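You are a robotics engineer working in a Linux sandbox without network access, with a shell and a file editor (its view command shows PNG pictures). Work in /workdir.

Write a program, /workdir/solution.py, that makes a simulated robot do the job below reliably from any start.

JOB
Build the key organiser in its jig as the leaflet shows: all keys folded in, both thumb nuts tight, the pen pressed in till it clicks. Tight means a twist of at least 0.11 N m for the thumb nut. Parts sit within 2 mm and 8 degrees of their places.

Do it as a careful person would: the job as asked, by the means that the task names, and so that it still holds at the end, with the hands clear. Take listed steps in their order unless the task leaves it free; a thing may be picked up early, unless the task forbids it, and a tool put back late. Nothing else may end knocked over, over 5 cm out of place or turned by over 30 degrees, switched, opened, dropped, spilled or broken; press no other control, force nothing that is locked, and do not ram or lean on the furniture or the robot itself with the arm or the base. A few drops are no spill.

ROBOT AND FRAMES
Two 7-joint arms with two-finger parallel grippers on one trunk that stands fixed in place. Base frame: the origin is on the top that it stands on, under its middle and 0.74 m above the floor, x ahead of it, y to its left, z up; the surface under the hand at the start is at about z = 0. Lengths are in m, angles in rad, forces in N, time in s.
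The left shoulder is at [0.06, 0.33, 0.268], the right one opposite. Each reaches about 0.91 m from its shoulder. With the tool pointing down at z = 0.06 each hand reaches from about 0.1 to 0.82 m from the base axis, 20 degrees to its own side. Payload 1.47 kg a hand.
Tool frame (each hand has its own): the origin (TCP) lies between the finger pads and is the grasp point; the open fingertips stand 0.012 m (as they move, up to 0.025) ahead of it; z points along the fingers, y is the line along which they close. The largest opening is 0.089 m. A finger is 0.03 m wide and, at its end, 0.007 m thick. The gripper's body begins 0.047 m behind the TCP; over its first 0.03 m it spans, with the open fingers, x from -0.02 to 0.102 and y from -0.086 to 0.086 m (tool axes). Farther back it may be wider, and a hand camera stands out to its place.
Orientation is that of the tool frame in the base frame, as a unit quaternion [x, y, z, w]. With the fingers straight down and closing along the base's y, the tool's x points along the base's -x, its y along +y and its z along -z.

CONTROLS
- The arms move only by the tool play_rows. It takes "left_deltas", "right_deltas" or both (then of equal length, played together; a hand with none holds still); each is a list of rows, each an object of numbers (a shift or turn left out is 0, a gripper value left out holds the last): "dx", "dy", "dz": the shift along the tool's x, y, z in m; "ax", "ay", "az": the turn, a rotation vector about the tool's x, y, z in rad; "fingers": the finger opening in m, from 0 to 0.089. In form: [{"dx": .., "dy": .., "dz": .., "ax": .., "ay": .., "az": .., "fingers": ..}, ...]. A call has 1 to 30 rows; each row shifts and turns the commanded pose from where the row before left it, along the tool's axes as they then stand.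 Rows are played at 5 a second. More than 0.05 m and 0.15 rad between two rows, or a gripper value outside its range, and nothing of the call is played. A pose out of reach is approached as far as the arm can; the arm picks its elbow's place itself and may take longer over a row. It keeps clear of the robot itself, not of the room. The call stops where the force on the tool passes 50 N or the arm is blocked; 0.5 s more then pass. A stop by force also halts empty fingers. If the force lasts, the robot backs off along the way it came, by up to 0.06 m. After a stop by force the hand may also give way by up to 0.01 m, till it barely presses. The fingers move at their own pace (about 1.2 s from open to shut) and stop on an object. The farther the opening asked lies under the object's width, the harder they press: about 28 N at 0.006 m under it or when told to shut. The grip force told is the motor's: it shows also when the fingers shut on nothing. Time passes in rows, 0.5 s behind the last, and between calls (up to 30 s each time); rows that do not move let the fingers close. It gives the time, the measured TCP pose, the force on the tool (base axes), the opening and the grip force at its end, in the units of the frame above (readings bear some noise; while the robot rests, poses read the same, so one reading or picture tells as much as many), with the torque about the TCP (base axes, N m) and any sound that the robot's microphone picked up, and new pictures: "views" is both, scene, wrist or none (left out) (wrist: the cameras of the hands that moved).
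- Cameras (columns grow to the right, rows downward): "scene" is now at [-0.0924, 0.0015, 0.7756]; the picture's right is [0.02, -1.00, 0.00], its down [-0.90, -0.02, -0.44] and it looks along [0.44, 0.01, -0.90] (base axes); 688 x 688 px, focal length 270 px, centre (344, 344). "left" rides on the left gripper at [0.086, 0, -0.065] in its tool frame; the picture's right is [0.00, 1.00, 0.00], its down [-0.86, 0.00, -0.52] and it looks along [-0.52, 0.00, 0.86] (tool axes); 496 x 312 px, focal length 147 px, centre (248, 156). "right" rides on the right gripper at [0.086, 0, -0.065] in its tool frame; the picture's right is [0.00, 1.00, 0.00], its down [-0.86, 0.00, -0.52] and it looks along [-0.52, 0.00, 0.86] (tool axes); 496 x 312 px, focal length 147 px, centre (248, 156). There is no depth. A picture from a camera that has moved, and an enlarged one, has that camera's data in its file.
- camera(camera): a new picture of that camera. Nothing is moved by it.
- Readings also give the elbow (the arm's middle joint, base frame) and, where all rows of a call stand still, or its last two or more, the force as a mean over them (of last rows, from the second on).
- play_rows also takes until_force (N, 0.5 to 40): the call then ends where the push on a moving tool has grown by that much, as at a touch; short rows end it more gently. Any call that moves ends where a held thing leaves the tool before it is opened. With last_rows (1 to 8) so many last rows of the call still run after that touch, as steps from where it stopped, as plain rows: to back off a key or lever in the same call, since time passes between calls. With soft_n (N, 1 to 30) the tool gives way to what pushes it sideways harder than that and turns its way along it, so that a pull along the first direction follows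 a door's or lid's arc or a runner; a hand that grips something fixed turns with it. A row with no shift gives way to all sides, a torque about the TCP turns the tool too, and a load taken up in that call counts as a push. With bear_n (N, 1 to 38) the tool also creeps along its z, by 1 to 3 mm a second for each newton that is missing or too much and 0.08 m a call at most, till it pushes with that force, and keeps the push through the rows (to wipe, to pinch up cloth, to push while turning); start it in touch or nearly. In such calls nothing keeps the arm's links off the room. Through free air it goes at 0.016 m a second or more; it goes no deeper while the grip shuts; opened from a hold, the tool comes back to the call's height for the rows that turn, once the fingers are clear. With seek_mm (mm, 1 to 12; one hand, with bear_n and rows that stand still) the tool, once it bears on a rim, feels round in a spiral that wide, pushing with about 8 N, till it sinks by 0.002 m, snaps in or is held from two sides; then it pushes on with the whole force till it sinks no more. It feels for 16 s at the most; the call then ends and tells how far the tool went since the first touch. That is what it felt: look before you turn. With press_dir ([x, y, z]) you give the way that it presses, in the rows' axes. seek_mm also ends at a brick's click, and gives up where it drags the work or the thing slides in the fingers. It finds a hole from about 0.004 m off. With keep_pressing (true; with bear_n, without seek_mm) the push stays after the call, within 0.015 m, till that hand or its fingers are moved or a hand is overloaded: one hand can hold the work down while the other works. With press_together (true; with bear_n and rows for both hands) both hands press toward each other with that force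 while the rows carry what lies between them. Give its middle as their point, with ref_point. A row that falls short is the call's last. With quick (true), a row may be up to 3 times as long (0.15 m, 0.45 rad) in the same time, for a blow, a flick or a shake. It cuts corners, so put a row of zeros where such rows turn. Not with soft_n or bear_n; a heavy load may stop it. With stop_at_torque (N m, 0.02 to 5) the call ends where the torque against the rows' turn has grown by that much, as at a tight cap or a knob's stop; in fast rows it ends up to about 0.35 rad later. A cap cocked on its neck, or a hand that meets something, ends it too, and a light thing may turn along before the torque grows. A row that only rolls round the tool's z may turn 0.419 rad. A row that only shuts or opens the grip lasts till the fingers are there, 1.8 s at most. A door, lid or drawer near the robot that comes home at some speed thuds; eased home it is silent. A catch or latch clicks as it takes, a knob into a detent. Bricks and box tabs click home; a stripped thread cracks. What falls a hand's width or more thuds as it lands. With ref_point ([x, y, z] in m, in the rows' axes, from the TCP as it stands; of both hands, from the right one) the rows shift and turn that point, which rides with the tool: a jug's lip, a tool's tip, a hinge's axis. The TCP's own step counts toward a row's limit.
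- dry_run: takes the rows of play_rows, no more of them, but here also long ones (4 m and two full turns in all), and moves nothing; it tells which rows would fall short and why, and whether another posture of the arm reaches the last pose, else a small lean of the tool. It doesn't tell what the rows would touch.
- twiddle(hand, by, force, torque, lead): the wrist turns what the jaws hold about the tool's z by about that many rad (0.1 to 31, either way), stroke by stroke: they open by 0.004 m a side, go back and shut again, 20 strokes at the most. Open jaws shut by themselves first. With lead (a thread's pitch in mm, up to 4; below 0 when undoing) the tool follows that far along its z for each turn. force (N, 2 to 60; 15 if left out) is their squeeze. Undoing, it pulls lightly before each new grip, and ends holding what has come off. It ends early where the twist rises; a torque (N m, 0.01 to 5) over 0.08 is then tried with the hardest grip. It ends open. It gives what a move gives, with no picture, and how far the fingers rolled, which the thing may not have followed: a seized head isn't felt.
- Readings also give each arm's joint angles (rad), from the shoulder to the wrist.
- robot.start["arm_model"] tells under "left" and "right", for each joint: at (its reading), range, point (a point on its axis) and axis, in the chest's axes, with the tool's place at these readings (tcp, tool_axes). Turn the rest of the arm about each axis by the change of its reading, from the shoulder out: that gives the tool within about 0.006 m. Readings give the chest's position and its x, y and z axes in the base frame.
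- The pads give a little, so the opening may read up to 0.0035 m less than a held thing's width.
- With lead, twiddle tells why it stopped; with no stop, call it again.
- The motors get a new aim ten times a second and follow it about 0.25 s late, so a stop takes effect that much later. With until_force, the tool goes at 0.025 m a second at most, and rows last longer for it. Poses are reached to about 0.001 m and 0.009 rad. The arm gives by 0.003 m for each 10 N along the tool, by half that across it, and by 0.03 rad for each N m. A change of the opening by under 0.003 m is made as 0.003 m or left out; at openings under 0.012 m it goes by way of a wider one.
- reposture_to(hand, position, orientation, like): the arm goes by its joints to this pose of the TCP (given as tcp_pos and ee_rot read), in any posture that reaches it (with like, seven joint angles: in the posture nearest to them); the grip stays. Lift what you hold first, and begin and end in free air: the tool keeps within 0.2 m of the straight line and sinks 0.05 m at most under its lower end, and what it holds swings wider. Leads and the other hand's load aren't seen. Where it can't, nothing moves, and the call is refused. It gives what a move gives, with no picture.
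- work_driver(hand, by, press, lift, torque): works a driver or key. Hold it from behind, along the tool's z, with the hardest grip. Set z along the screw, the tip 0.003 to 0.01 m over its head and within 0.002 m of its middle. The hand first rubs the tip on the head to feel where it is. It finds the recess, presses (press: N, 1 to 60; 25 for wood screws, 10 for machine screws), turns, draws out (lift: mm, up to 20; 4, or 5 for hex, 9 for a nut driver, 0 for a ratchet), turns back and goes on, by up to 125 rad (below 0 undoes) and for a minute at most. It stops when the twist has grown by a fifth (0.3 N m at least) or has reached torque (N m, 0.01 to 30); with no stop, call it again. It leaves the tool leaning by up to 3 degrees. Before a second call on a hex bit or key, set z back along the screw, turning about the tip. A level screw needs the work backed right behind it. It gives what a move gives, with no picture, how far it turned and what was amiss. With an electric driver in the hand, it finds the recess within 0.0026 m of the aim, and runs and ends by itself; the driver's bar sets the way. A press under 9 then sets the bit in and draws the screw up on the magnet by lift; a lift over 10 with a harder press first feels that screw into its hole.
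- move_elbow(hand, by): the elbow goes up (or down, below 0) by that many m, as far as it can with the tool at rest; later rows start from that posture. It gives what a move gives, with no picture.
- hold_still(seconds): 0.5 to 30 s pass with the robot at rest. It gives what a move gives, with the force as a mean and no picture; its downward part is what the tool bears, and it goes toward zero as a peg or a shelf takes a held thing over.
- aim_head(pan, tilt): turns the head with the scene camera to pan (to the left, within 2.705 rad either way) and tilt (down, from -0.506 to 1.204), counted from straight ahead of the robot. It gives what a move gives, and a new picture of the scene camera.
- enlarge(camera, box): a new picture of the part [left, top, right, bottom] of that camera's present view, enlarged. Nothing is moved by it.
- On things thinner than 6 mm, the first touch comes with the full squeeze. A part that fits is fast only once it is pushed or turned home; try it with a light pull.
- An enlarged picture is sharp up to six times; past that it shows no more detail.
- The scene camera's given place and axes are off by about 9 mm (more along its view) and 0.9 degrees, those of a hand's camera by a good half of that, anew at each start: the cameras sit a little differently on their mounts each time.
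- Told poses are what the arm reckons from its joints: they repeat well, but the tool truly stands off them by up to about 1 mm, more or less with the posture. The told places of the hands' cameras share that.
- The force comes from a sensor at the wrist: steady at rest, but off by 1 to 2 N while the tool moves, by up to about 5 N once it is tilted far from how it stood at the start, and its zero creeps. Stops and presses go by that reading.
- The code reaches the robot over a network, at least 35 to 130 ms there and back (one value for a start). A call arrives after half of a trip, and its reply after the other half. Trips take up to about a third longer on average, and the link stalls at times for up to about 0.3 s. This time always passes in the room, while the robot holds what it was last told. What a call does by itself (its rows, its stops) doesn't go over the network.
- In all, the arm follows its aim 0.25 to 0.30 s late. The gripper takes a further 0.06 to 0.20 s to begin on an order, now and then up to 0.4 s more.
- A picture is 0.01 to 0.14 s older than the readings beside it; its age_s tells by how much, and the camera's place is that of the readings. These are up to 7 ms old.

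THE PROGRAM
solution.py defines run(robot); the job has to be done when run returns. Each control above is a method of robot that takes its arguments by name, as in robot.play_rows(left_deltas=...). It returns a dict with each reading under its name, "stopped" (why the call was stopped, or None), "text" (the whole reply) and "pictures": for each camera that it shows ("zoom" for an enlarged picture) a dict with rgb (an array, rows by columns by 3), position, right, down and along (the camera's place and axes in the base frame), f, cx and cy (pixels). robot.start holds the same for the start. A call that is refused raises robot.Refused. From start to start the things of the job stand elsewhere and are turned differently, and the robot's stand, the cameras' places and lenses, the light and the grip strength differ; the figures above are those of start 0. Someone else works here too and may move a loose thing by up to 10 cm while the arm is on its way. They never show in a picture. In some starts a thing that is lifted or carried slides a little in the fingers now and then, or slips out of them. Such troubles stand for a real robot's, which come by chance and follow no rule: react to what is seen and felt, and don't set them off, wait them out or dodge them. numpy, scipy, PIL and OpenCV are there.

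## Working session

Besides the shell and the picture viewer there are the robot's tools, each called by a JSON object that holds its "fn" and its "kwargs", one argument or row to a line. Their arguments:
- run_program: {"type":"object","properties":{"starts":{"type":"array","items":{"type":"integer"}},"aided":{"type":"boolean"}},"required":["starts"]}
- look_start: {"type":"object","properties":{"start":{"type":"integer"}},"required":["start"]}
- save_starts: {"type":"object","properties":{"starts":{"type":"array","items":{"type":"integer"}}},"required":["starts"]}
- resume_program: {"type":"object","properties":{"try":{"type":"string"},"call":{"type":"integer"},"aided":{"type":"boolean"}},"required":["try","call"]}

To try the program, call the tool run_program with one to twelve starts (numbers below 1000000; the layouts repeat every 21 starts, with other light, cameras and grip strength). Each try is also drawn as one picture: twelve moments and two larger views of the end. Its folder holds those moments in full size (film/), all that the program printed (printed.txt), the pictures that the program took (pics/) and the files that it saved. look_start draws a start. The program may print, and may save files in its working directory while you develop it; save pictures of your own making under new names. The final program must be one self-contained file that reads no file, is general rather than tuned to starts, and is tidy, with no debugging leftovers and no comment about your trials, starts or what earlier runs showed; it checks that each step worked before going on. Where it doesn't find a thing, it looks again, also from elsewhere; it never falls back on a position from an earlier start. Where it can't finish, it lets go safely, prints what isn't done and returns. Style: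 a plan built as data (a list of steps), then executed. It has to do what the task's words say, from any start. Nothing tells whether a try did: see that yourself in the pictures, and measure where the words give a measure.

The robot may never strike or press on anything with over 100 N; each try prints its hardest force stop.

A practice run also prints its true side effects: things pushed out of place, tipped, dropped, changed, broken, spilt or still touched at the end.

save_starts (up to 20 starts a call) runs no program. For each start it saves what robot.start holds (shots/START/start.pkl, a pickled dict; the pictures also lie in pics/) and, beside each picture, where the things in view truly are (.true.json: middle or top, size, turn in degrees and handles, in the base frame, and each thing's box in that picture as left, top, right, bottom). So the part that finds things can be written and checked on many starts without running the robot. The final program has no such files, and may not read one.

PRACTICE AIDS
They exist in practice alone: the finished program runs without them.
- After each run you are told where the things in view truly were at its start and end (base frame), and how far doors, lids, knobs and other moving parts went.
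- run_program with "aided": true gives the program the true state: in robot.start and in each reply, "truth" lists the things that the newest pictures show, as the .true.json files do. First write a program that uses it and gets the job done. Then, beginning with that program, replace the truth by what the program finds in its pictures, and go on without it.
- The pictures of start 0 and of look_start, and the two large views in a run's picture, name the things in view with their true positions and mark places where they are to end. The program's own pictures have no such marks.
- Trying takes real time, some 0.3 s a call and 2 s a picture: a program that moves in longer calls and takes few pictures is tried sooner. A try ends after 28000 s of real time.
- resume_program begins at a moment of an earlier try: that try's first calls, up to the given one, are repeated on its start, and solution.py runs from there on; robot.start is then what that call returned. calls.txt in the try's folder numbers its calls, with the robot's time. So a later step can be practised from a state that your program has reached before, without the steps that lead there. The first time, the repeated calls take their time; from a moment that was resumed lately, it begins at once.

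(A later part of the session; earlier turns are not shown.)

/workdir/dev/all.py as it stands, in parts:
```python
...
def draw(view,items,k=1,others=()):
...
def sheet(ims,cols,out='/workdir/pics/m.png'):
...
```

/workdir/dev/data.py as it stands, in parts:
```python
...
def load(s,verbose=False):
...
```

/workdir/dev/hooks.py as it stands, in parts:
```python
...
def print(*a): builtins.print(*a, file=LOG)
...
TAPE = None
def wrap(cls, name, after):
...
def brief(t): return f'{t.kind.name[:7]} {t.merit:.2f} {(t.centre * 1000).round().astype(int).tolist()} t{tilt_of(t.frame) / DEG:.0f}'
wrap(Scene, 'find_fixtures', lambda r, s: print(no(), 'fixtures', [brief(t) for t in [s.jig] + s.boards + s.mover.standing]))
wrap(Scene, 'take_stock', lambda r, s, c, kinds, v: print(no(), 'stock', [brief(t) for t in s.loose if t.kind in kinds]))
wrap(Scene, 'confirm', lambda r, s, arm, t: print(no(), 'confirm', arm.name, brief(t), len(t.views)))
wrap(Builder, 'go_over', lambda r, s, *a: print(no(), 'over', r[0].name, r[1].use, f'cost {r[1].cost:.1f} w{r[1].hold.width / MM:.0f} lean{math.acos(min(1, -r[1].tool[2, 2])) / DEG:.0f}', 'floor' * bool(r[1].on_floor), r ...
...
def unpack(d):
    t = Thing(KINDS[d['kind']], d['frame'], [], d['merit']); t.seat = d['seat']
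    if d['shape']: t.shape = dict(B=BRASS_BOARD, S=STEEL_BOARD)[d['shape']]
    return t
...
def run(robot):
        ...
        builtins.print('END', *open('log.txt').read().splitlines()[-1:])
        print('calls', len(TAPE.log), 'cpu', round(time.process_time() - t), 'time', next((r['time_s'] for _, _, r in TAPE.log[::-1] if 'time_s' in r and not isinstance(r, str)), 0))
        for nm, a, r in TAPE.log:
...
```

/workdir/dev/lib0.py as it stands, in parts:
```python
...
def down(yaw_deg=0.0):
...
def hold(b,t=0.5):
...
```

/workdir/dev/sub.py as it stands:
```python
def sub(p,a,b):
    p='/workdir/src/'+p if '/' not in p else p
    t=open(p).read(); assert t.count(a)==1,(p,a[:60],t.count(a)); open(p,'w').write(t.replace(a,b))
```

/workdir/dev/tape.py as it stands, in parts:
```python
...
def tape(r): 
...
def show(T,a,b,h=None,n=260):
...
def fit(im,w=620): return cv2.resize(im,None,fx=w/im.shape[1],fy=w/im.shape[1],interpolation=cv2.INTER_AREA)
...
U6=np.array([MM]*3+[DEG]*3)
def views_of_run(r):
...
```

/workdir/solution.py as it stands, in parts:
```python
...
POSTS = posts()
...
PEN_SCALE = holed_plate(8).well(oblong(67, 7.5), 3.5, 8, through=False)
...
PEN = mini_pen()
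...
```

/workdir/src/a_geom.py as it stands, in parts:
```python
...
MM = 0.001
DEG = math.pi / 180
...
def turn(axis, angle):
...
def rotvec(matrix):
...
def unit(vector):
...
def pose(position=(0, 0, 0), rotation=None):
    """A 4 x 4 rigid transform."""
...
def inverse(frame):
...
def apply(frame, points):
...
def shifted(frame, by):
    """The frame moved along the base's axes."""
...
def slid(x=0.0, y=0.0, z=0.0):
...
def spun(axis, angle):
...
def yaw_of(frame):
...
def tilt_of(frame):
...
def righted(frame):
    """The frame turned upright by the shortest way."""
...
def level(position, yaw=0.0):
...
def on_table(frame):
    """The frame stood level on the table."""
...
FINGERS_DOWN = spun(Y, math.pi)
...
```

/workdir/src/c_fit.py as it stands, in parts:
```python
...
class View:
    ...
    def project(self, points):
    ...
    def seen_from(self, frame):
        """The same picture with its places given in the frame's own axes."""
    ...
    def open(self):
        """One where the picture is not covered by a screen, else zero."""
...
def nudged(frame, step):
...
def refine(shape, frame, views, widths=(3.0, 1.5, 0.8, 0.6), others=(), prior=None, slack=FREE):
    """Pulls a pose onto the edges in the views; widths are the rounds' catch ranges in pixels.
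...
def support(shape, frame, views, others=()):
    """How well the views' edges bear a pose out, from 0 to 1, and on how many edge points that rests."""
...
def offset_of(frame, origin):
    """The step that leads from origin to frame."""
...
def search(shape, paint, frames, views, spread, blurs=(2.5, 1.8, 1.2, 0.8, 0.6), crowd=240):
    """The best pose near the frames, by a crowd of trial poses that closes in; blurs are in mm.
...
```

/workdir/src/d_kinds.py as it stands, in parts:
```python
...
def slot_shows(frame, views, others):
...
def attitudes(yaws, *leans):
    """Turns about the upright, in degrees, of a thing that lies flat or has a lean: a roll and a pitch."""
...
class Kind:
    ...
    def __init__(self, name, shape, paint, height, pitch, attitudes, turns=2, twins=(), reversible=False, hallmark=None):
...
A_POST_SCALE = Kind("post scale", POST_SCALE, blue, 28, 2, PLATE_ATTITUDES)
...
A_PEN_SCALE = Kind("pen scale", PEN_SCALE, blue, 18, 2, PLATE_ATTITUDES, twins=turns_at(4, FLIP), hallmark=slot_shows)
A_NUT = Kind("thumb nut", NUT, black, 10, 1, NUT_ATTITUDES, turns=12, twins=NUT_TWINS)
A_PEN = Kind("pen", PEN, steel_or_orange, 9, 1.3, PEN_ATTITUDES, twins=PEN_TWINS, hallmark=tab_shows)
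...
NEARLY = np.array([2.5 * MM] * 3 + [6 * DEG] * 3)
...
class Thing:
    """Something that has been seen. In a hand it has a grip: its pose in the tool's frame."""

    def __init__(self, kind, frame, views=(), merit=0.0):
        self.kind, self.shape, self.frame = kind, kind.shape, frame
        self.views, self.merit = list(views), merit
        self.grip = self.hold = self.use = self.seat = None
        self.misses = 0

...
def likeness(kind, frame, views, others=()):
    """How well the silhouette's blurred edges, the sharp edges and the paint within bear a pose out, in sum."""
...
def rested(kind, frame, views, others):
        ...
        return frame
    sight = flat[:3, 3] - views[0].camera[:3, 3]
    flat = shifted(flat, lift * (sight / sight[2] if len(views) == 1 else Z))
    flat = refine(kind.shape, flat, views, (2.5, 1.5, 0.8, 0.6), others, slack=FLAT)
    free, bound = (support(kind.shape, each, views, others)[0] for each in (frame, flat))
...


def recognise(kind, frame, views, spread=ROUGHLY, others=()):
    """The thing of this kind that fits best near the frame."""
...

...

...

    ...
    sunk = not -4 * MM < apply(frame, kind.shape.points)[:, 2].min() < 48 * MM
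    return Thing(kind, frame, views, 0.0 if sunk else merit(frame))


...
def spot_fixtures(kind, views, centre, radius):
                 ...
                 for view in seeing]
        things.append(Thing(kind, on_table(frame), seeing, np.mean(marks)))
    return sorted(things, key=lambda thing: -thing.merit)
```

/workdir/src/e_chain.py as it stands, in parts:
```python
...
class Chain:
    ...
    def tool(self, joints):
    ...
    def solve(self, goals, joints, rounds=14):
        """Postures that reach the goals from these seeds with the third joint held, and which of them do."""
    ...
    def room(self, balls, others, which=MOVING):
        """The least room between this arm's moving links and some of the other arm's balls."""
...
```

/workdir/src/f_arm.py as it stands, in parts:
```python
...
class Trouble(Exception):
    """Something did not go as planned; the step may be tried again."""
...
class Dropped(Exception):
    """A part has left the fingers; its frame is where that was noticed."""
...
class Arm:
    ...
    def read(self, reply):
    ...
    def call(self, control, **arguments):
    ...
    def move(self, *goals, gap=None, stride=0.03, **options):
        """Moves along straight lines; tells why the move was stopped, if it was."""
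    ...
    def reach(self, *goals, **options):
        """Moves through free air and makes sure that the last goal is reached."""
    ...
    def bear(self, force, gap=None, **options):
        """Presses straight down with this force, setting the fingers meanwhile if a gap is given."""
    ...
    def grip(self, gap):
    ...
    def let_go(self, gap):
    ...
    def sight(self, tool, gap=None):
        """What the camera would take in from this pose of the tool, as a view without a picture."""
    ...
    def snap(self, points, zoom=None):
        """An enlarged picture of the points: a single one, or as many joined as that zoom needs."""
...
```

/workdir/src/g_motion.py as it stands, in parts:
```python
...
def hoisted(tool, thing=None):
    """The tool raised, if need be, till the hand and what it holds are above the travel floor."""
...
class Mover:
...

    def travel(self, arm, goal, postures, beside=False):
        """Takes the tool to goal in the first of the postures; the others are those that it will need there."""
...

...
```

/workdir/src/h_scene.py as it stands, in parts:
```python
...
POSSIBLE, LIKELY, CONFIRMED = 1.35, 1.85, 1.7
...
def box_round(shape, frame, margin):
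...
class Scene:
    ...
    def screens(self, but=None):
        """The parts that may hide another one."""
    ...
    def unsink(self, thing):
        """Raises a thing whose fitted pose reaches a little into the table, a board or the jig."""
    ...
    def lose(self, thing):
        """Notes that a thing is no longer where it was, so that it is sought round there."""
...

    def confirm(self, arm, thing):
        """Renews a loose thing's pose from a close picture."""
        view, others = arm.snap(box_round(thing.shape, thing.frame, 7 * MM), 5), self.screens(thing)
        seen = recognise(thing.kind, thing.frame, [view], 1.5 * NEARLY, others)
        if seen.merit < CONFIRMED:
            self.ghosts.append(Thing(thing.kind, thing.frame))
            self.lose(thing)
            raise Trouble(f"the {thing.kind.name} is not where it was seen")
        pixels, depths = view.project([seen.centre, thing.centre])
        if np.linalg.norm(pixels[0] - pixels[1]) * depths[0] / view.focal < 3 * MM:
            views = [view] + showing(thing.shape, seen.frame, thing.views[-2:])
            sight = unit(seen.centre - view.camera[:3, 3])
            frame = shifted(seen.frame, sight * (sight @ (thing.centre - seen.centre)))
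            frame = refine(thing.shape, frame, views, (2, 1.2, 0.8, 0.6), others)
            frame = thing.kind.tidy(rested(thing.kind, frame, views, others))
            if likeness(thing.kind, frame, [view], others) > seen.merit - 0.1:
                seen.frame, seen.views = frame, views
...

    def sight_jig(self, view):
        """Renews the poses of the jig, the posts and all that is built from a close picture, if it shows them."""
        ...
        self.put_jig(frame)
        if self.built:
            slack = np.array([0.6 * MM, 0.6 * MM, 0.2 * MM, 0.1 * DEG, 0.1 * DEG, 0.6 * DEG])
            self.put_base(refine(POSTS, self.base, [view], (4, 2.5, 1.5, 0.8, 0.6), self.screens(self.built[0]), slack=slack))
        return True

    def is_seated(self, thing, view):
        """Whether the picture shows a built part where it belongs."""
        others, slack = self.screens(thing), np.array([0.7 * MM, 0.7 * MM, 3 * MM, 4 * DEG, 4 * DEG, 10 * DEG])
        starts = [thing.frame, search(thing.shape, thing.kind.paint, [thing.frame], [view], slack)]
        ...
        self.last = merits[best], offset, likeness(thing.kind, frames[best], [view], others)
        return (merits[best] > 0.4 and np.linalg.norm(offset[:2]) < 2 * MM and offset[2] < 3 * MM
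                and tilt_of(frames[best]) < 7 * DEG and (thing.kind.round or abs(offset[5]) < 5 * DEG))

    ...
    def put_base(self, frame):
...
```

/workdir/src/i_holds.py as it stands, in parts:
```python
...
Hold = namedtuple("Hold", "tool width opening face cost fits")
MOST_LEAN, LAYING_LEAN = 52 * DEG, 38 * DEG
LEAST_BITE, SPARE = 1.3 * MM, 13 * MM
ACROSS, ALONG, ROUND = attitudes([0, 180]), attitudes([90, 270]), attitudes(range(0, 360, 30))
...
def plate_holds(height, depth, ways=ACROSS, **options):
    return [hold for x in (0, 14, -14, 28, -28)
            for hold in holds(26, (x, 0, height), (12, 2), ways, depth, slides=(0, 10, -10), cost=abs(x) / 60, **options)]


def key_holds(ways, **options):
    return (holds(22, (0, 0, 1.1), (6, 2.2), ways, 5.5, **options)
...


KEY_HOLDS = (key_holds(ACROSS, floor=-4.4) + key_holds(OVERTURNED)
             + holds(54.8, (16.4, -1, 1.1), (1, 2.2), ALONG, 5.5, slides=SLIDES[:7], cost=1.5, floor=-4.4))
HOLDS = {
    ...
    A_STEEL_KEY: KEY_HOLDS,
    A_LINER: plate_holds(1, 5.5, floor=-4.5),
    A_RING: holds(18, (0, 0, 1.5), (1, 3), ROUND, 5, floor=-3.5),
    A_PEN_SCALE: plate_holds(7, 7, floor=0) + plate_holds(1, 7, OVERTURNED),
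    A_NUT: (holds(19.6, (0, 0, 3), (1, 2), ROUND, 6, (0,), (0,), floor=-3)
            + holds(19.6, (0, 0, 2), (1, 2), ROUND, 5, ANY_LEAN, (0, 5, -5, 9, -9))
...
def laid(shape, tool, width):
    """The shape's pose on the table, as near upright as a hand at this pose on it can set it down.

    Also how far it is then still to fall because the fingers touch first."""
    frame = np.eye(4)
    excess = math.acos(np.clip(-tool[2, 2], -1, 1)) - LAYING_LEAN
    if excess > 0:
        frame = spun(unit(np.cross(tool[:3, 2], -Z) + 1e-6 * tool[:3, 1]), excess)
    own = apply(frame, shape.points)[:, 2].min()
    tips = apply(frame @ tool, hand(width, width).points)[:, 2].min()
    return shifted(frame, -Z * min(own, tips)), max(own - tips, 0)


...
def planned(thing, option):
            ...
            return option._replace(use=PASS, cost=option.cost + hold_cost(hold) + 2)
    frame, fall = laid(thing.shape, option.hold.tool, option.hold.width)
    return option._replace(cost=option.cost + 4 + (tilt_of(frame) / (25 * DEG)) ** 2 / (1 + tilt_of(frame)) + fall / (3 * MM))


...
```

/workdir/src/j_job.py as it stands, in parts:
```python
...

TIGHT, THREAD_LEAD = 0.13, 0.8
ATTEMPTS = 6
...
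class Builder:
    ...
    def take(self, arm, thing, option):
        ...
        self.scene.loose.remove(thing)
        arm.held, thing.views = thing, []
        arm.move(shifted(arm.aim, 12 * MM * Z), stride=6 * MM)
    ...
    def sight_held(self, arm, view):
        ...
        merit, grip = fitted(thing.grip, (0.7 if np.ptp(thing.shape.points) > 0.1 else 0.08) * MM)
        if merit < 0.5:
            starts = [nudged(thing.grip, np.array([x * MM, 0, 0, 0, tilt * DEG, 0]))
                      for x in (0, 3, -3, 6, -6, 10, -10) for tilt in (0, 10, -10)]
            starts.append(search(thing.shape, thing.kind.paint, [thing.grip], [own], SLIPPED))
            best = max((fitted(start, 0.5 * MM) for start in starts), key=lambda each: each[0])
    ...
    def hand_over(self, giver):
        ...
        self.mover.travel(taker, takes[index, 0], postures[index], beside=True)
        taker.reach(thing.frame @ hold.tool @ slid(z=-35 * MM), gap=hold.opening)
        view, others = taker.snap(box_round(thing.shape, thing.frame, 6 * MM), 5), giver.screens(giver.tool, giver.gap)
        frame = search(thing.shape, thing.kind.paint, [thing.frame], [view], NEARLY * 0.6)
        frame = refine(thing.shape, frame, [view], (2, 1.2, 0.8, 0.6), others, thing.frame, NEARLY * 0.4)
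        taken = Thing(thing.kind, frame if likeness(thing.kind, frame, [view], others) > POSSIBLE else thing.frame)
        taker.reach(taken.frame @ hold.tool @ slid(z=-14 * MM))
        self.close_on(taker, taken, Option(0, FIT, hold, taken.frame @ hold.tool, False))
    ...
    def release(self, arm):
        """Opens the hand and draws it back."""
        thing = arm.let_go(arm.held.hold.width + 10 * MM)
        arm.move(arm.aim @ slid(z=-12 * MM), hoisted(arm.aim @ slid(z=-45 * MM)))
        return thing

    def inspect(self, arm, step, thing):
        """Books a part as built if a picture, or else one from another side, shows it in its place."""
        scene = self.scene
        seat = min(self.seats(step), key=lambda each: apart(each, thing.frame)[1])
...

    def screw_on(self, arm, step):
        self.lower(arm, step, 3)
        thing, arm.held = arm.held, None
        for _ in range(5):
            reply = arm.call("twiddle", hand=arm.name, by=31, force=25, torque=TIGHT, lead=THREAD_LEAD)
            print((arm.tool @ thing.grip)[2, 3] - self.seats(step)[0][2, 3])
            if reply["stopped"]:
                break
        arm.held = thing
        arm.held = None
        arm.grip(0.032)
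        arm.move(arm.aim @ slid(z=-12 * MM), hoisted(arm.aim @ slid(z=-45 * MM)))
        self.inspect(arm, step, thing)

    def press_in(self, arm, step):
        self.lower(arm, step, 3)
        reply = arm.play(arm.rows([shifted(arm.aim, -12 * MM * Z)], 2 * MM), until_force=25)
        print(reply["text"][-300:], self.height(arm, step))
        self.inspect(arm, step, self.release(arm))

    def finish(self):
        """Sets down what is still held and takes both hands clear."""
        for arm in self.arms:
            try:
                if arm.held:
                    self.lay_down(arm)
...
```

```bash
cd /workdir; export OMP_NUM_THREADS=1; cat > /tmp/a.py <<'E'
exec(open('/workdir/dev/tape.py').read())
V={e['call']:e for e in views_of_run('019_start18')}; W={e['call']:e for e in views_of_run('019_start5')}
rng=np.random.default_rng(1)
for e,f in [(V[c],pose((.237,-.096,.003),turn(Z,y*DEG)@turn(X,r*DEG))@slid(z=-3.5*MM)) for c in (308,319) for y,r in ((83,90),)]+[(W[c],level((.28,-.359,.011),-90*DEG)) for c in (343,377,389)]:
    v=e['view']
    for k in range(3):
        g=nudged(f,rng.normal(size=6)*[2,2,2,3,3,3]*U6)@spun(X,rng.choice([0,20,-20,90,180])*DEG); t0=time.time()
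        r=recognise(A_PEN,g,[v],1.5*NEARLY)
        print(e['call'],round(r.merit,2),(r.centre-apply(f,PEN.middle))/MM,round(tilt_of(r.frame)/DEG),round(yaw_of(r.frame)/DEG),round(math.asin(r.frame[2,0])/DEG),round(time.time()-t0,1))
for e,f in [(V[c],level((.43,-.16,.016),90*DEG)) for c in (215,219,223,227)]+[(W[222],level((.33,-.36,.016),90*DEG)),(W[262],W[262]['jig']@slid(z=29.6*MM)),(W[266],W[266]['jig']@slid(z=29.6*MM))]:
    r=recognise(A_PEN_SCALE,f,[e['view']],1.5*NEARLY); print(e['call'],round(r.merit,2),(r.centre-apply(f,PEN_SCALE.middle))/MM,round(tilt_of(r.frame)/DEG),slot_shows(r.frame if r.frame[2,2]>0 else r.frame@A_PEN_SCALE.twins[0],[e['view']],()))
E
python3 /tmp/a.py
```

```text
308 0.0 [-11.011   5.756 -21.776] 79 74 14 0.2
308 0.0 [-3.052  1.605 -5.591] 66 79 9 0.3
308 0.0 [-2.558  1.336 -4.49 ] 66 66 31 0.3
319 0.0 [ 1.382  0.75  -2.656] 88 88 9 0.4
319 2.59 [ 0.082  0.856 -0.025] 82 84 0 0.3
319 2.61 [ 0.816  0.65  -1.47 ] 82 82 -2 0.3
343 2.52 [-0.567 -4.478  8.052] 0 -90 0 0.5
343 2.44 [-0.447 -7.409 17.354] 13 -90 13 0.3
343 2.42 [ -0.262 -10.03   20.812] 13 -89 13 0.3
377 2.22 [ 1.262 -0.68  -1.075] 148 98 -15 0.4
377 0.0 [ 1.569 -6.481 -0.46 ] 129 -65 38 0.3
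377 2.22 [ 1.006 -3.579 -1.455] 145 -101 -20 0.3
389 2.63 [-0.581 -3.572 14.161] 13 -90 13 0.4
389 2.63 [-0.59  -3.601 14.244] 13 -90 13 0.3
389 2.6 [-0.283 -2.908  8.094] 0 -90 0 0.3
215 2.59 [-0.131 -0.299 -0.598] 0 0.7006687931399405
219 2.59 [-0.051 -0.454 -0.16 ] 0 0.7779100745787504
223 2.54 [-0.325 -0.272 -0.365] 0 0.6261807515986164
227 2.54 [-0.23  -0.528 -0.456] 0 0.7078688606615104
222 2.51 [-0.297  0.465 -0.642] 0 0.6775744862693821
262 2.31 [ 0.626 -0.692 -1.61 ] 179 0.014807335896144466
266 2.34 [-0.676 -2.278 -1.812] 179 0.009588999781191319
```

```bash
cd /workdir; export OMP_NUM_THREADS=1; cat > /tmp/e.py <<'E'
exec(open('/workdir/dev/sub.py').read())
# Thing without views
sub('d_kinds.py','''    def __init__(self, kind, frame, views=(), merit=0.0):
        self.kind, self.shape, self.frame = kind, kind.shape, frame
        self.views, self.merit = list(views), merit
''','''    def __init__(self, kind, frame, merit=0.0):
        self.kind, self.shape, self.frame, self.merit = kind, kind.shape, frame, merit
''')
sub('d_kinds.py','Thing(kind, frame, views, 0.0 if sunk','Thing(kind, frame, 0.0 if sunk')
sub('d_kinds.py','Thing(kind, on_table(frame), seeing, np.mean(marks))','Thing(kind, on_table(frame), np.mean(marks))')
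sub('d_kinds.py','''    sight = flat[:3, 3] - views[0].camera[:3, 3]
    flat = shifted(flat, lift * (sight / sight[2] if len(views) == 1 else Z))
''','''    sight = flat[:3, 3] - np.mean([view.camera[:3, 3] for view in views], axis=0)
    flat = shifted(flat, lift * sight / sight[2])
''')
sub('j_job.py','arm.held, thing.views = thing, []','arm.held = thing')
sub('/workdir/dev/hooks.py',"d['frame'], [], d['merit']","d['frame'], d['merit']")
sub('/workdir/dev/hooks.py',"brief(t), len(t.views)))","brief(t), round(yaw_of(t.frame) / DEG), near_truth(t)))")
sub('/workdir/dev/hooks.py',"wrap(Scene, 'find_fixtures'","""def near_truth(t):
    ts = [e for e in TAPE.truth if t.kind.name.split()[0] in e['name']]
    e = min(ts, key=lambda e: np.linalg.norm(t.centre - e['centre']), default=None)
    return '' if e is None else f"err {(t.centre - e['centre']) / MM} t{e['tilt']} y{e['yaw']}"
wrap(Scene, 'find_fixtures'""")
t=open('/workdir/src/h_scene.py').read()
a=t.index('    def confirm('); b=t.index('    def sight_jig(')
t=t[:a]+'''    def confirm(self, arm, thing):
        """Renews a loose thing's pose from two close pictures, the second one taken from a little aside."""
        here, points = arm.aim, box_round(thing.shape, thing.frame, 7 * MM)
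        views = [arm.snap(points, 5)]
        self.mover.step_aside(arm)
        views.append(arm.snap(points, 5))
        arm.move(here)
        seen = recognise(thing.kind, thing.frame, views, 1.5 * NEARLY, self.screens(thing))
        if seen.merit < CONFIRMED:
            self.ghosts.append(thing)
            self.lose(thing)
            raise Trouble(f"the {thing.kind.name} is not where it was seen")
        thing.frame, thing.merit = seen.frame, seen.merit
        self.unsink(thing)

'''+t[b:]
open('/workdir/src/h_scene.py','w').write(t)
sub('h_scene.py','''        if self.built:
            slack = np.array([0.6 * MM, 0.6 * MM, 0.2 * MM, 0.1 * DEG, 0.1 * DEG, 0.6 * DEG])
            self.put_base(refine(POSTS, self.base, [view], (4, 2.5, 1.5, 0.8, 0.6), self.screens(self.built[0]), slack=slack))
        return True
''','''        if self.built:
            bolted = not self.wanted[A_NUT]
            guide = next(each for each in self.built if each.kind is (A_PEN_SCALE if bolted else A_POST_SCALE))
            slack = np.array([0.6 * MM, 0.6 * MM, 0.2 * MM, 0.1 * DEG, 0.1 * DEG, 0.6 * DEG])
            frame = refine(SLOT if bolted else POSTS, guide.frame, [view], (4, 2.5, 1.5, 0.8, 0.6), self.screens(guide), slack=slack)
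            self.put_base(frame @ inverse(guide.seat))
        return True
''')
sub('h_scene.py','''        return (merits[best] > 0.4 and np.linalg.norm(offset[:2]) < 2 * MM and offset[2] < 3 * MM
''','''        if thing.kind.hallmark and thing.kind.hallmark(frames[best], [view], others) < 0.2:
            return False
        return (merits[best] > 0.4 and np.linalg.norm(offset[:2]) < 2 * MM and offset[2] < 3 * MM
''')
sub('g_motion.py','''    def travel(self''','''    def step_aside(self, arm):
        """Moves the hand a little, diagonally to its own axes, to the side where it has room."""
        goals = np.array([hoisted(arm.aim @ slid(x * MM, y * MM)) for x, y in ((-25, 27), (-25, -27), (18, 30), (18, -30))])
        joints, reached = arm.chain.solve(goals, np.tile(arm.joints, (len(goals), 1)))
        rooms = self.rooms(arm, joints, beside=True)[:, 1:].min(1)
        arm.move(goals[np.argmax(np.minimum(rooms, 10 * MM) + reached)])

    def travel(self''')
# hand-over: two pictures
sub('j_job.py','''        taker.reach(thing.frame @ hold.tool @ slid(z=-35 * MM), gap=hold.opening)
        view, others = taker.snap(box_round(thing.shape, thing.frame, 6 * MM), 5), giver.screens(giver.tool, giver.gap)
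        frame = search(thing.shape, thing.kind.paint, [thing.frame], [view], NEARLY * 0.6)
        frame = refine(thing.shape, frame, [view], (2, 1.2, 0.8, 0.6), others, thing.frame, NEARLY * 0.4)
        taken = Thing(thing.kind, frame if likeness(thing.kind, frame, [view], others) > POSSIBLE else thing.frame)
''','''        taker.grip(hold.opening)
        views, others = [], giver.screens(giver.tool, giver.gap)
        for aside, back in ((25 * MM, 75 * MM), (0, 35 * MM)):
            taker.reach(thing.frame @ hold.tool @ slid(0, aside, -back))
            views.append(taker.snap(box_round(thing.shape, thing.frame, 6 * MM), 5))
        frame = search(thing.shape, thing.kind.paint, [thing.frame], views, NEARLY * 0.6)
        frame = refine(thing.shape, frame, views, (2, 1.2, 0.8, 0.6), others, thing.frame, NEARLY * 0.4)
        taken = Thing(thing.kind, frame if likeness(thing.kind, frame, views, others) > POSSIBLE else thing.frame)
''')
# holds
sub('i_holds.py','''def key_holds(ways''','''def askew_holds(width, thickness, places):
    """Holds across the edges of a flat thing that lies rolled about its length, with the fingers upright."""
    result = []
    for roll in (20, 35, 50, 130, 145, 160):
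        drop, across = abs(math.sin(roll * DEG)), abs(math.cos(roll * DEG))
        for way, x in itertools.product(attitudes([0, 180], (roll, 0), (-roll, 0)), places):
            low_edge = np.array([x, 0, thickness / 2]) - way[:, 2] * (width * drop - thickness * across) / 2
            result += holds(round(width * across + thickness * drop), low_edge, (6, 1), [way], 5, LEANS[:3], (0,),
                            cost=0.5 + abs(x) / 60)
    return result


def key_holds(ways''')
sub('i_holds.py','for x in (0, 14, -14, 28, -28)\n','for x in (0, 14, -14, 28, -28, 42, -42)\n')
sub('i_holds.py','KEY_HOLDS = (key_holds(ACROSS, floor=-4.4) + key_holds(OVERTURNED)\n','KEY_HOLDS = (key_holds(ACROSS, floor=-4.4) + key_holds(OVERTURNED) + askew_holds(22, 2.2, [0])\n')
sub('i_holds.py','plate_holds(1, 5.5, floor=-4.5),','plate_holds(1, 5.5, floor=-4.5) + askew_holds(26, 2, (0, 20, -20, 40, -40)),')
sub('i_holds.py','''    A_PEN_SCALE: plate_holds(7, 7, floor=0) + plate_holds(1, 7, OVERTURNED),
''','''    A_PEN_SCALE: (plate_holds(7, 7, floor=0) + plate_holds(1, 7, OVERTURNED) + askew_holds(26, 8, (0, 25, -25))
                  + holds(8, (0, 0, 4), (12, 20), attitudes([0, 180], (90, 0), (-90, 0)), 3, cost=1)),
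''')
sub('i_holds.py','''    """The shape's pose on the table, as near upright as a hand at this pose on it can set it down.

    Also how far it is then still to fall because the fingers touch first."""
    frame = np.eye(4)
    excess = math.acos(np.clip(-tool[2, 2], -1, 1)) - LAYING_LEAN
    if excess > 0:
        frame = spun(unit(np.cross(tool[:3, 2], -Z) + 1e-6 * tool[:3, 1]), excess)
    own = apply(frame, shape.points)[:, 2].min()
    tips = apply(frame @ tool, hand(width, width).points)[:, 2].min()
    return shifted(frame, -Z * min(own, tips)), max(own - tips, 0)
''','''    """The shape's pose on the table, as near upright as a hand at this pose on it can set it down, and a cost.

    That counts the tilt that is left and how far the shape is still to fall because the fingers touch first."""
    choices = []
    for lean in LAYING_LEANS:
        excess = max(math.acos(np.clip(-tool[2, 2], -1, 1)) - lean * DEG, 0)
        frame = spun(unit(np.cross(tool[:3, 2], -Z) + 1e-6 * tool[:3, 1]), excess)
        own = apply(frame, shape.points)[:, 2].min()
        fall = max(own - apply(frame @ tool, hand(width, width).points)[:, 2].min(), 0)
        choices.append((shifted(frame, Z * (fall - own)), (excess / (25 * DEG)) ** 2 / (1 + excess) + fall / (3 * MM)))
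    return min(choices, key=lambda choice: choice[1])
''')
sub('i_holds.py','MOST_LEAN, LAYING_LEAN = 52 * DEG, 38 * DEG','MOST_LEAN, LAYING_LEANS = 52 * DEG, (38, 25, 12, 0)')
sub('i_holds.py','''    frame, fall = laid(thing.shape, option.hold.tool, option.hold.width)
    return option._replace(cost=option.cost + 4 + (tilt_of(frame) / (25 * DEG)) ** 2 / (1 + tilt_of(frame)) + fall / (3 * MM))
''','''    return option._replace(cost=option.cost + 4 + laid(thing.shape, option.hold.tool, option.hold.width)[1])
''')
E
python3 /tmp/e.py; cat > /tmp/a.py <<'E'
exec(open('/workdir/dev/tape.py').read())
print({k.name:len(v) for k,v in HOLDS.items()})
T=tape('019_start18'); show(T,338,349,n=150)
for i in (342,343): print(T['log'][i-1][2]['text'][:1500]); print(T['log'][i-1][2].keys())
V={e['call']:e for e in views_of_run('019_start18')}
e=V[340]; v=e['view']; g=e['grip']; print(g[:3,3]/MM)
own=v.seen_from(v.tool)
slack = np.array([5 * MM, 0.4 * MM, 0.08*MM, 1.5 * DEG, 5 * DEG, 5 * DEG])
g2=refine(PEN,g,[own],(4, 2.5, 1.5, 0.8, 0.6),prior=g,slack=slack); print(offset_of(g2,g)/U6,support(PEN,g2,[own]))
p=own.project(apply(g,PEN.points))[0]; a=(p.min(0)-40).clip(0).astype(int); b=(p.max(0)+40).astype(int)
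ims=[draw(own,[(PEN,x)],2)[a[1]*2:b[1]*2,a[0]*2:b[0]*2] for x in (g,g2)]
sheet(ims+[fit(V[347]['rgb'],500)],3)
E
python3 /tmp/a.py
```

```text
{'post scale': 1020, 'brass key': 646, 'steel key': 646, 'liner': 570, 'spacer ring': 492, 'pen scale': 1056, 'thumb nut': 2200, 'pen': 826}
341 play_rows r 3 {} 707.9 [392.8 138.7  73.9] F [-1.9, -1.8, 5.2] T [-0.04, -0.02, 0.01] g 5.9 
342 play_rows r 4 {'until_force': 3} 709.2 [393.  138.1  69.5] F [-0.2, 0.2, -0.2] T [-0.09, -0.03, 0.0] g 5.9 stopped in row 3 (right hand): the force on the tool changed by as much as was asked; the commanded pose now lies on the row's line, as far along as t
343 play_rows r 6 {'until_force': 25} 711.0 [393.5 137.9  67.1] F [-4.8, -9.6, 17.2] T [-0.23, 0.08, 0.13] g 5.9 
344 play_rows r 1 {} 712.5 [393.4 137.7  67.1] F [-0.2, 0.4, 0.2] T [-0.04, -0.04, 0.0] g 15.9 
345 play_rows r 3 {} 713.7 [395.4 145.  102.1] F [0.0, 0.2, -0.1] T [-0.03, -0.01, 0.0] g 15.9 
348 play_rows l 1 {} 715.4 [341.8 432.4 301. ] F [0.2, 0.5, 0.1] T [-0.05, 0.02, 0.0] g 74.5 
349 play_rows r 2 {} 716.4 [396.  145.2 138.6] F [-0.1, 0.5, -0.2] T [-0.08, -0.01, 0.0] g 15.9 
time_s: 709.2
left_tcp_pos: [0.342, 0.4325, 0.2999]
left_ee_rot: [0.923, -0.386, 0.0, -0.001]
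left_ft_force: [0.3, 0.7, 0.1]
left_ft_torque: [-0.08, 0.03, 0.0]
left_finger_gap: 0.0745
left_finger_force: 0.1
left_joint angles: [-0.36, -0.62, 0.009, 2.386, 0.005, 1.375, -1.147]
left_elbow: [-0.0591, 0.285, 0.537]
right_tcp_pos: [0.393, 0.1381, 0.0695]
right_ee_rot: [0.829, 0.553, -0.072, 0.035]
right_ft_force: [-0.2, 0.2, -0.2]
right_ft_torque: [-0.09, -0.03, 0.0]
right_finger_gap: 0.0059
right_finger_force: 27.0
right_joint angles: [0.956, 0.649, 0.0, 1.569, -0.016, 1.086, -0.211]
right_elbow: [0.186, -0.151, 0.47]
right joints allow a turn about the tool's z of: [3.665, -3.316]
chest position: [0.0, 0.0001, 0.268]
chest axes: [[1.0, 0.0, 0.0], [0.0, 1.0, 0.0], [0.0, 0.0, 1.0]]
head pan, tilt: [0.073, 1.201]
stopped in row 3 (right hand): the force on the tool changed by as much as was asked; the commanded pose now lies on the row's line, as far along as the tool got
dict_keys(['stopped', 'text', 'time_s', 'left_tcp_pos', 'left_ee_rot', 'left_ft_force', 'left_ft_torque', 'left_finger_gap', 'left_finger_force', 'left_joint angles', 'left_elbow', 'right_tcp_pos', 'right_ee_rot', 'right_ft_force', 'right_ft_torque', 'right_finger_gap', 'right_finger_force', 'right_joint angles', 'right_elbow', "right joints allow a turn about the tool's z of", 'chest position', 'chest axes', 'head pan, tilt', 'stopped in row 3 (right hand)', 'truth', 'pictures'])
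time_s: 711.0
left_tcp_pos: [0.3419, 0.4325, 0.3]
left_ee_rot: [0.923, -0.386, 0.0, -0.001]
left_ft_force: [0.4, 0.7, 0.3]
left_ft_torque: [-0.09, 0.06, -0.01]
left_finger_gap: 0.0745
left_finger_force: 0.1
left_joint angles: [-0.36, -0.62, 0.009, 2.386, 0.005, 1.375, -1.147]
left_elbow: [-0.0591, 0.285, 0.537]
right_tcp_pos: [0.3935, 0.1379, 0.0671]
right_ee_rot: [0.828, 0.555, -0.072, 0.037]
right_ft_force: [-4.8, -9.6, 17.2]
right_ft_torque: [-0.23, 0.08, 0.13]
right_finger_gap: 0.0059
right_finger_force: 27.4
right_joint angles: [0.958, 0.654, 0.0, 1.569, -0.021, 1.08, -0.211]
right_elbow: [0.1859, -0.1501, 0.4691]
right joints allow a turn about the tool's z of: [3.665, -3.316]
chest position: [0.0, 0.0001, 0.268]
chest axes: [[1.0, 0.0, 0.0002], [0.0, 1.0, 0.0001], [-0.0002, -0.0001, 1.0]]
head pan, tilt: [0.073, 1.201]
dict_keys(['stopped', 'text', 'time_s', 'left_tcp_pos', 'left_ee_rot', 'left_ft_force', 'left_ft_torque', 'left_finger_gap', 'left_finger_force', 'left_joint angles', 'left_elbow', 'right_tcp_pos', 'right_ee_rot', 'right_ft_force', 'right_ft_torque', 'right_finger_gap', 'right_finger_force', 'right_joint angles', 'right_elbow', "right joints allow a turn about the tool's z of", 'chest position', 'chest axes', 'head pan, tilt', 'truth', 'pictures'])
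[ 0.628 -0.098 26.978]
[-2.091 -0.047 -0.008 -2.408 -5.255  2.024] (np.float64(0.29427963072494545), 140)
```

View /workdir/pics/m.png

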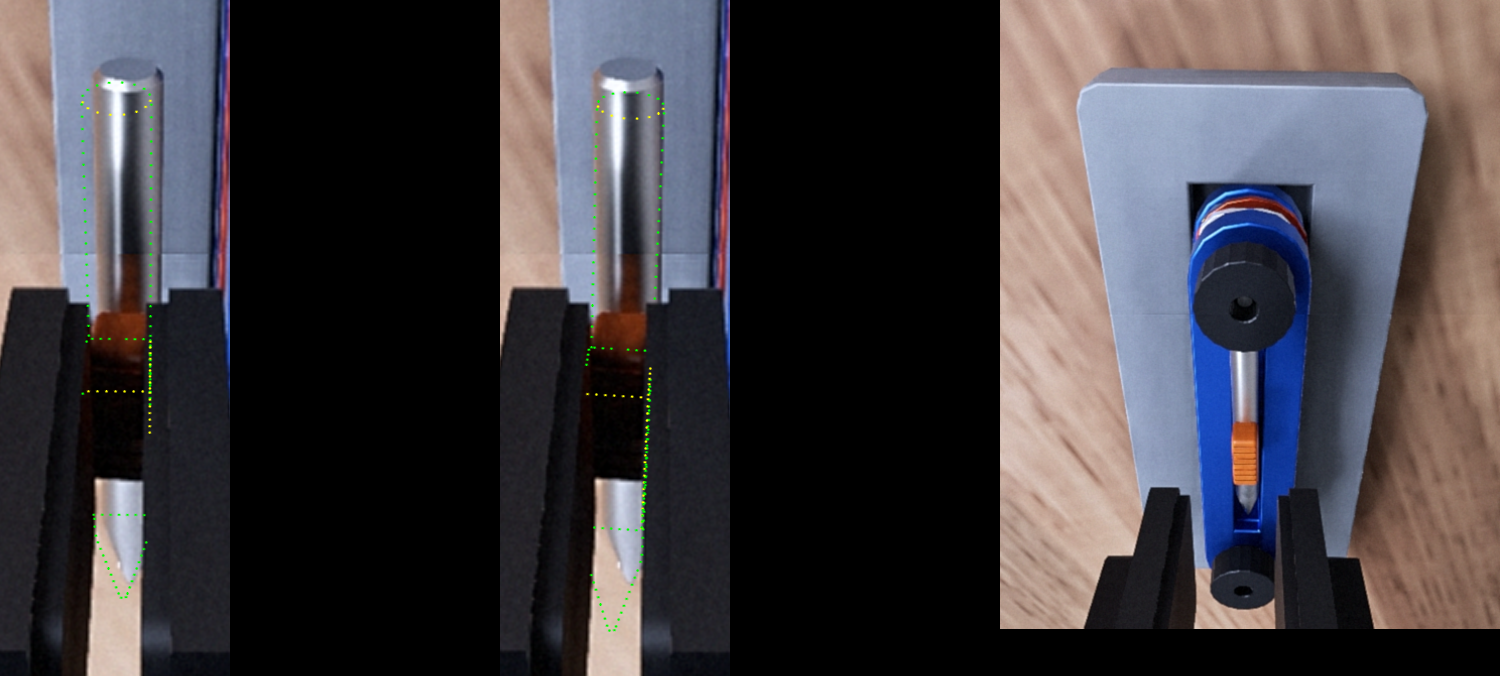

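```bash
cd /workdir; export OMP_NUM_THREADS=1; cat > /tmp/a.py <<'E'
exec(open('/workdir/dev/tape.py').read())
V={e['call']:e for e in views_of_run('019_start18')}
e=V[340]; v=e['view']; g=e['grip']
own=v.seen_from(v.tool)
print(rotvec(g[:3,:3])/DEG)
R=[]
for depth in (0.08,0.5,2):
  slack = np.array([5 * MM, 0.4 * MM, depth*MM, 1.5 * DEG, 5 * DEG, 1.5 * DEG])
  for x in (-3,0,1.5,3,4.5):
    for tilt in (0,):
        s=nudged(g,np.array([x*MM,0,0,0,tilt*DEG,0]))
        g2=refine(PEN,s,[own],(4, 2.5, 1.5, 0.8, 0.6),prior=s,slack=slack); print(depth,x,offset_of(g2,g)/U6,np.round(support(PEN,g2,[own]),2)); R.append((support(PEN,g2,[own])[0],g2))
s=search(PEN,steel_or_orange,[g],[own],SLIPPED); print(offset_of(s,g)/U6,support(PEN,s,[own]))
R.sort(key=lambda r:-r[0])
p=own.project(apply(g,PEN.points))[0]; a=(p.min(0)-40).clip(0).astype(int); b=(p.max(0)+40).astype(int)
ims=[draw(own,[(PEN,x)],2)[a[1]*2:b[1]*2,a[0]*2:b[0]*2] for x in [r[1] for r in R[:4]]+[s]]
sheet(ims,5)
E
python3 /tmp/a.py
```

```text
[   0.141 -179.946   -0.328]
0.08 -3 [-4.012  0.396  0.004  1.706 -7.831  0.834] [  0.36 124.  ]
0.08 0 [-1.979 -0.095 -0.005 -1.921 -4.999  2.038] [  0.3 142. ]
0.08 1.5 [ 2.392  0.911 -0.013 -0.914  0.655  0.3  ] [  0.62 122.  ]
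0.08 3 [ 3.372  0.676 -0.001  0.383  1.995  0.897] [  0.45 125.  ]
0.08 4.5 [4.841 0.713 0.01  0.102 4.265 0.904] [  0.46 126.  ]
0.5 -3 [-4.118  0.392  0.156  1.611 -7.695  0.83 ] [  0.36 124.  ]
0.5 0 [-1.958 -0.088 -0.381 -1.818 -5.456  2.073] [  0.3 143. ]
0.5 1.5 [ 2.615  0.922 -0.295 -0.868  0.809  0.293] [  0.62 122.  ]
0.5 3 [4.516 0.538 0.302 0.846 3.833 1.174] [  0.43 127.  ]
0.5 4.5 [4.647 0.626 0.213 0.483 4.095 1.05 ] [  0.44 127.  ]
2 -3 [-4.437  0.302 -0.351  2.236 -7.31   1.048] [  0.38 140.  ]
2 0 [-0.565 -0.066 -2.086 -2.018 -3.591  2.123] [  0.33 143.  ]
2 1.5 [ 0.849  0.584  3.729 -0.711  1.708  0.44 ] [  0.52 128.  ]
2 3 [1.061 0.306 3.39  0.819 1.794 1.203] [  0.46 129.  ]
2 4.5 [0.992 0.313 3.455 0.769 1.681 1.167] [  0.45 129.  ]
[11.082  0.478 17.323  2.673 -4.596  0.727] (np.float64(0.19301119373943373), 175)
```

View /workdir/pics/m.png

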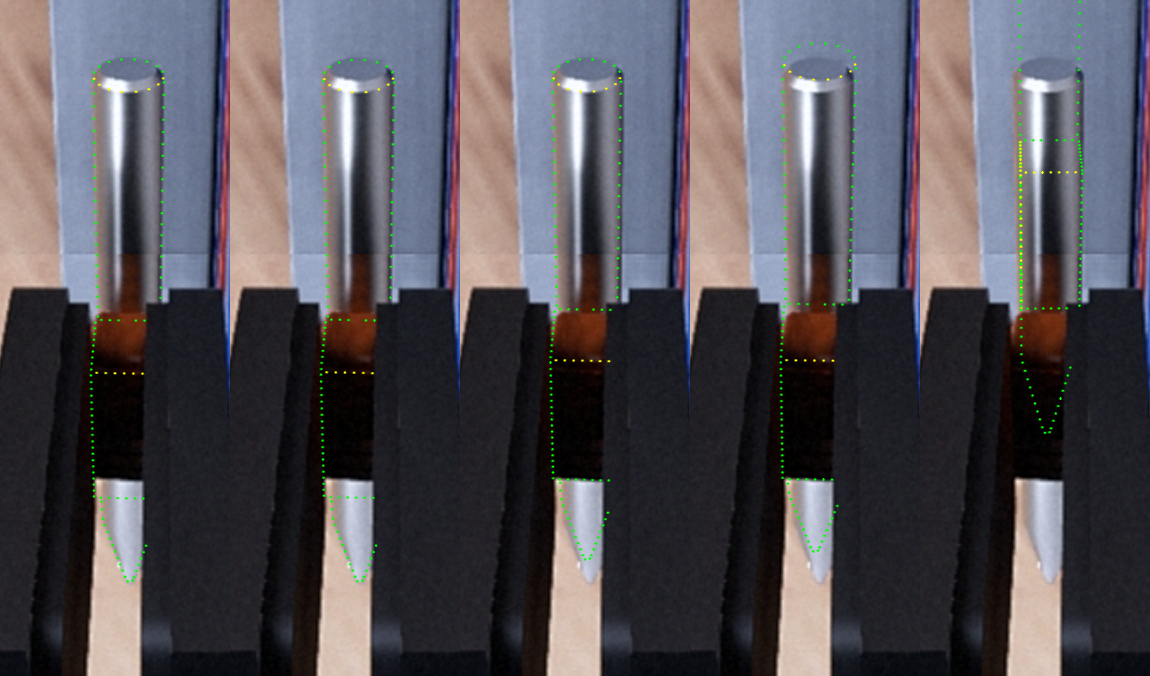

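```bash
cd /workdir; export OMP_NUM_THREADS=1; cut -c1-400 runs/019_start18/printed.txt | tail -12; cat > /tmp/a.py <<'E'
exec(open('/workdir/dev/tape.py').read())
T=pickle.load(open('/workdir/runs/019_start18/tape.pkl','rb'))
for i in (268,270): print([ (k,v) for k,v in T['log'][i-1][2].items() if not k.startswith(('left','right','chest','head','text','truth'))])
import collections
c=collections.Counter()
for r in glob.glob('/workdir/runs/01[2-9]*/tape.pkl'):
    T=pickle.load(open(r,'rb'))
    for nm,a,r in T['log']:
        if isinstance(r,dict):
            for k in r:
                if not k.startswith(('left_','right_','chest','head','text','truth','stopped in','pictures','time_s')) and nm!='dry_run': c[nm,k[:60],str(r[k])[:50] if 'sound' in k or 'hear' in k else '']+=1
for k,v in c.items(): print(k,v)
E
python3 /tmp/a.py
```

```text
END done: press the pen in till it clicks
[('stopped', None), ('time_s', 375.4), ('fingers rolled', 19.024), ('strokes', 7), ('pictures', {})]
[('stopped', 'the twist at the wrist rose to the torque asked for'), ('time_s', 470.4), ('fingers rolled', 3.194), ('strokes', 4), ('pictures', {})]
('reposture_to', 'stopped', '') 404
('enlarge', 'stopped', '') 791
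('enlarge', '2.00 times; it has an f, cx and cy of its own', '') 90
('enlarge', '2.67 times; it has an f, cx and cy of its own', '') 140
('play_rows', 'stopped', '') 728
('play_rows', "left joints allow a turn about the tool's z of", '') 422
('enlarge', '4.00 times; it has an f, cx and cy of its own', '') 561
('play_rows', "right joints allow a turn about the tool's z of", '') 306
('play_rows', 'the left tool went since the first touch', '') 2
('play_rows', 'the right tool went since the first touch', '') 3
('twiddle', 'stopped', '') 12
('twiddle', 'fingers rolled', '') 12
('twiddle', 'strokes', '') 12
('play_rows', 'left hand out of reach, approached as far as the arm can', '') 2
('reposture_to', 'the right wrist leant on something, up to 98 N', '') 1
('reposture_to', 'hardest press of base, trunk or arm so far', '') 20
('reposture_to', 'stops so far', '') 20
('reposture_to', 'stopped (right hand)', '') 20
('reposture_to', 'the right wrist leant on something, up to 32 N', '') 1
('reposture_to', 'the right wrist leant on something, up to 52 N', '') 3
('reposture_to', 'the right wrist leant on something, up to 51 N', '') 2
('reposture_to', 'the right wrist leant on something, up to 50 N', '') 2
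('reposture_to', 'the right wrist leant on something, up to 53 N', '') 4
('reposture_to', 'the right wrist leant on something, up to 38 N', '') 2
('reposture_to', 'the right wrist leant on something, up to 72 N', '') 1
('reposture_to', 'the right wrist leant on something, up to 68 N', '') 1
('reposture_to', 'the right wrist leant on something, up to 40 N', '') 1
('reposture_to', 'the right wrist leant on something, up to 48 N', '') 2
('play_rows', 'the right wrist leant on something, up to 6 N', '') 1
('play_rows', 'hardest press of base, trunk or arm so far', '') 2
('play_rows', 'stops so far', '') 2
('play_rows', 'the right wrist leant on something, up to 9 N', '') 1
('reposture_to', 'stopped (left hand)', '') 1
```

```bash
cd /workdir; export OMP_NUM_THREADS=1; cat > /tmp/e.py <<'E'
exec(open('/workdir/dev/sub.py').read())
t=open('/workdir/src/j_job.py').read()
a=t.index('    def screw_on('); b=t.index('    def finish(')
t=t[:a]+'''    def screw_on(self, arm, step):
        """Sets a nut on its post and turns it down till the wrist feels the twist asked for."""
        if self.lower(arm, step, 3) > step.entry - 1:
            arm.bear(6, seek_mm=2)
        place = self.goal_for(arm, step)[:3, 3] + 1.5 * MM * Z
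        nut, arm.held = arm.held, None
        for _ in range(8):
            stopped = arm.call("twiddle", hand=arm.name, by=31, force=25, torque=TIGHT, lead=THREAD_LEAD)["stopped"]
            if "torque" in str(stopped) or arm.gap < nut.hold.width + 4 * MM:
                break
            arm.move(pose(place, righted(arm.aim @ FINGERS_DOWN)[:3, :3]) @ FINGERS_DOWN)
        self.draw_back(arm)
        if "torque" not in str(stopped):
            raise Dropped(nut)
        self.inspect(arm, step, nut)

    def press_in(self, arm, step):
        """Sets the pen into its slot and presses it down till it is heard to click."""
        self.lower(arm, step, 3)
        for force in (10, 20, 30):
            reply = arm.bear(force)
            print(force, reply["text"][-300:], self.height(arm, step), arm.force, arm.torque)
        self.inspect(arm, step, self.release(arm))

'''+t[b:]
open('/workdir/src/j_job.py','w').write(t)
sub('j_job.py','''        thing = arm.let_go(arm.held.hold.width + 10 * MM)
        arm.move(arm.aim @ slid(z=-12 * MM), hoisted(arm.aim @ slid(z=-45 * MM)))
        return thing
''','''        thing = arm.let_go(arm.held.hold.width + 10 * MM)
        self.draw_back(arm)
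        return thing

    def draw_back(self, arm):
        arm.move(arm.aim @ slid(z=-12 * MM), hoisted(arm.aim @ slid(z=-45 * MM)))
''')
sub('j_job.py','TIGHT, THREAD_LEAD = 0.13, 0.8','TIGHT, THREAD_LEAD = 0.16, 0.8')
sub('j_job.py','''        if merit < 0.5:
            starts = [nudged(thing.grip, np.array([x * MM, 0, 0, 0, tilt * DEG, 0]))
                      for x in (0, 3, -3, 6, -6, 10, -10) for tilt in (0, 10, -10)]
''','''        if merit < 0.55:
            starts = [nudged(thing.grip, np.array([x * MM, y * MM, 0, 0, tilt * DEG, 0]))
                      for x in (0, 1.5, -1.5, 3, -3, 6, -6, 10, -10) for y, tilt in ((0, 0), (0.8, 0), (-0.8, 0), (0, 10), (0, -10))]
''')
sub('/workdir/dev/hooks.py',"""            for k in r:
                if 'sound' in k and r[k]: print(f'  #{n + 1} sound: {r[k]}')
""","""            if name not in ('dry_run', 'twiddle', 'enlarge'):
                odd = [l[:200] for l in r['text'].split('\\n') if not l.startswith(('left_', 'right_', 'chest', 'head', 'time_s', 'truth', 'stopped', 'left joints', 'right joints'))]
                if odd: print(f'  #{n + 1} {name} says', odd)
""")
sub('/workdir/dev/hooks.py',"print('calls', len(TAPE.log),","print('rss', __import__('resource').getrusage(0).ru_maxrss >> 10, 'calls', len(TAPE.log),")
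E
python3 /tmp/e.py; python3 dev/build.py dev/hooks.py 019_start18:11
```

```text
resume 019_start18 call 304
2211 lines
```

{"fn": "resume_program", "kwargs": {
  "try": "019_start18",
  "call": 304,
  "aided": true
}}

```text
start 18: the program ran to its end; ended at 762 s after 79 calls; force stops 0; side effects: none; picture: runs/020_start18/film.png
truly, at the start (base frame, m): key jig middle [0.39, 0.131, 0.009], turned -113.0 degrees; post scale middle [0.475, 0.378, 0.023], turned -14.0 degrees; brass door key middle [0.328, 0.41, 0.017], turned -89.0 degrees; brass door key middle [0.283, 0.409, 0.017], turned -89.0 degrees; steel door key middle [0.33, -0.132, 0.017], turned -90.0 degrees; steel door key middle [0.285, -0.132, 0.017], turned -90.0 degrees; liner plate middle [0.378, 0.383, 0.017], turned -89.0 degrees; spacer ring middle [0.33, 0.334, 0.018], turned -89.0 degrees; spacer ring middle [0.285, 0.333, 0.018], turned -89.0 degrees; pen scale middle [0.43, -0.16, 0.02], turned -90.0 degrees; thumb nut middle [0.281, -0.184, 0.014], turned -175.0 degrees; thumb nut middle [0.329, -0.254, 0.008], turned 68.0 degrees; mini pen middle [0.237, -0.096, 0.003], turned 83.0 degrees; key organiser parts board middle [0.358, 0.383, 0.009], turned -89.0 degrees; key organiser leaflet middle [0.581, 0.104, 0.133], turned -89.0 degrees; key organiser parts board middle [0.36, -0.16, 0.008], turned -90.0 degrees
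truly, at the end (base frame, m): key jig middle [0.39, 0.131, 0.009], turned -113.0 degrees; post scale middle [0.39, 0.13, 0.029], turned -113.0 degrees; brass door key middle [0.402, 0.158, 0.021], turned -113.0 degrees; brass door key middle [0.379, 0.101, 0.021], turned 67.0 degrees; steel door key middle [0.379, 0.101, 0.025], turned 66.0 degrees; liner plate middle [0.39, 0.129, 0.023], turned -113.0 degrees; spacer ring middle [0.409, 0.173, 0.028], turned -111.0 degrees; spacer ring middle [0.372, 0.086, 0.028], turned -51.0 degrees; pen scale middle [0.391, 0.129, 0.034], turned -113.0 degrees; thumb nut middle [0.409, 0.173, 0.044], turned 138.0 degrees; thumb nut middle [0.372, 0.087, 0.044], turned 146.0 degrees; mini pen middle [0.387, 0.118, 0.049], turned -112.0 degrees; key organiser parts board middle [0.36, -0.16, 0.008], turned -90.0 degrees; key organiser leaflet middle [0.581, 0.104, 0.133], turned -89.0 degrees
END NOT DONE: press the pen in till it clicks
```

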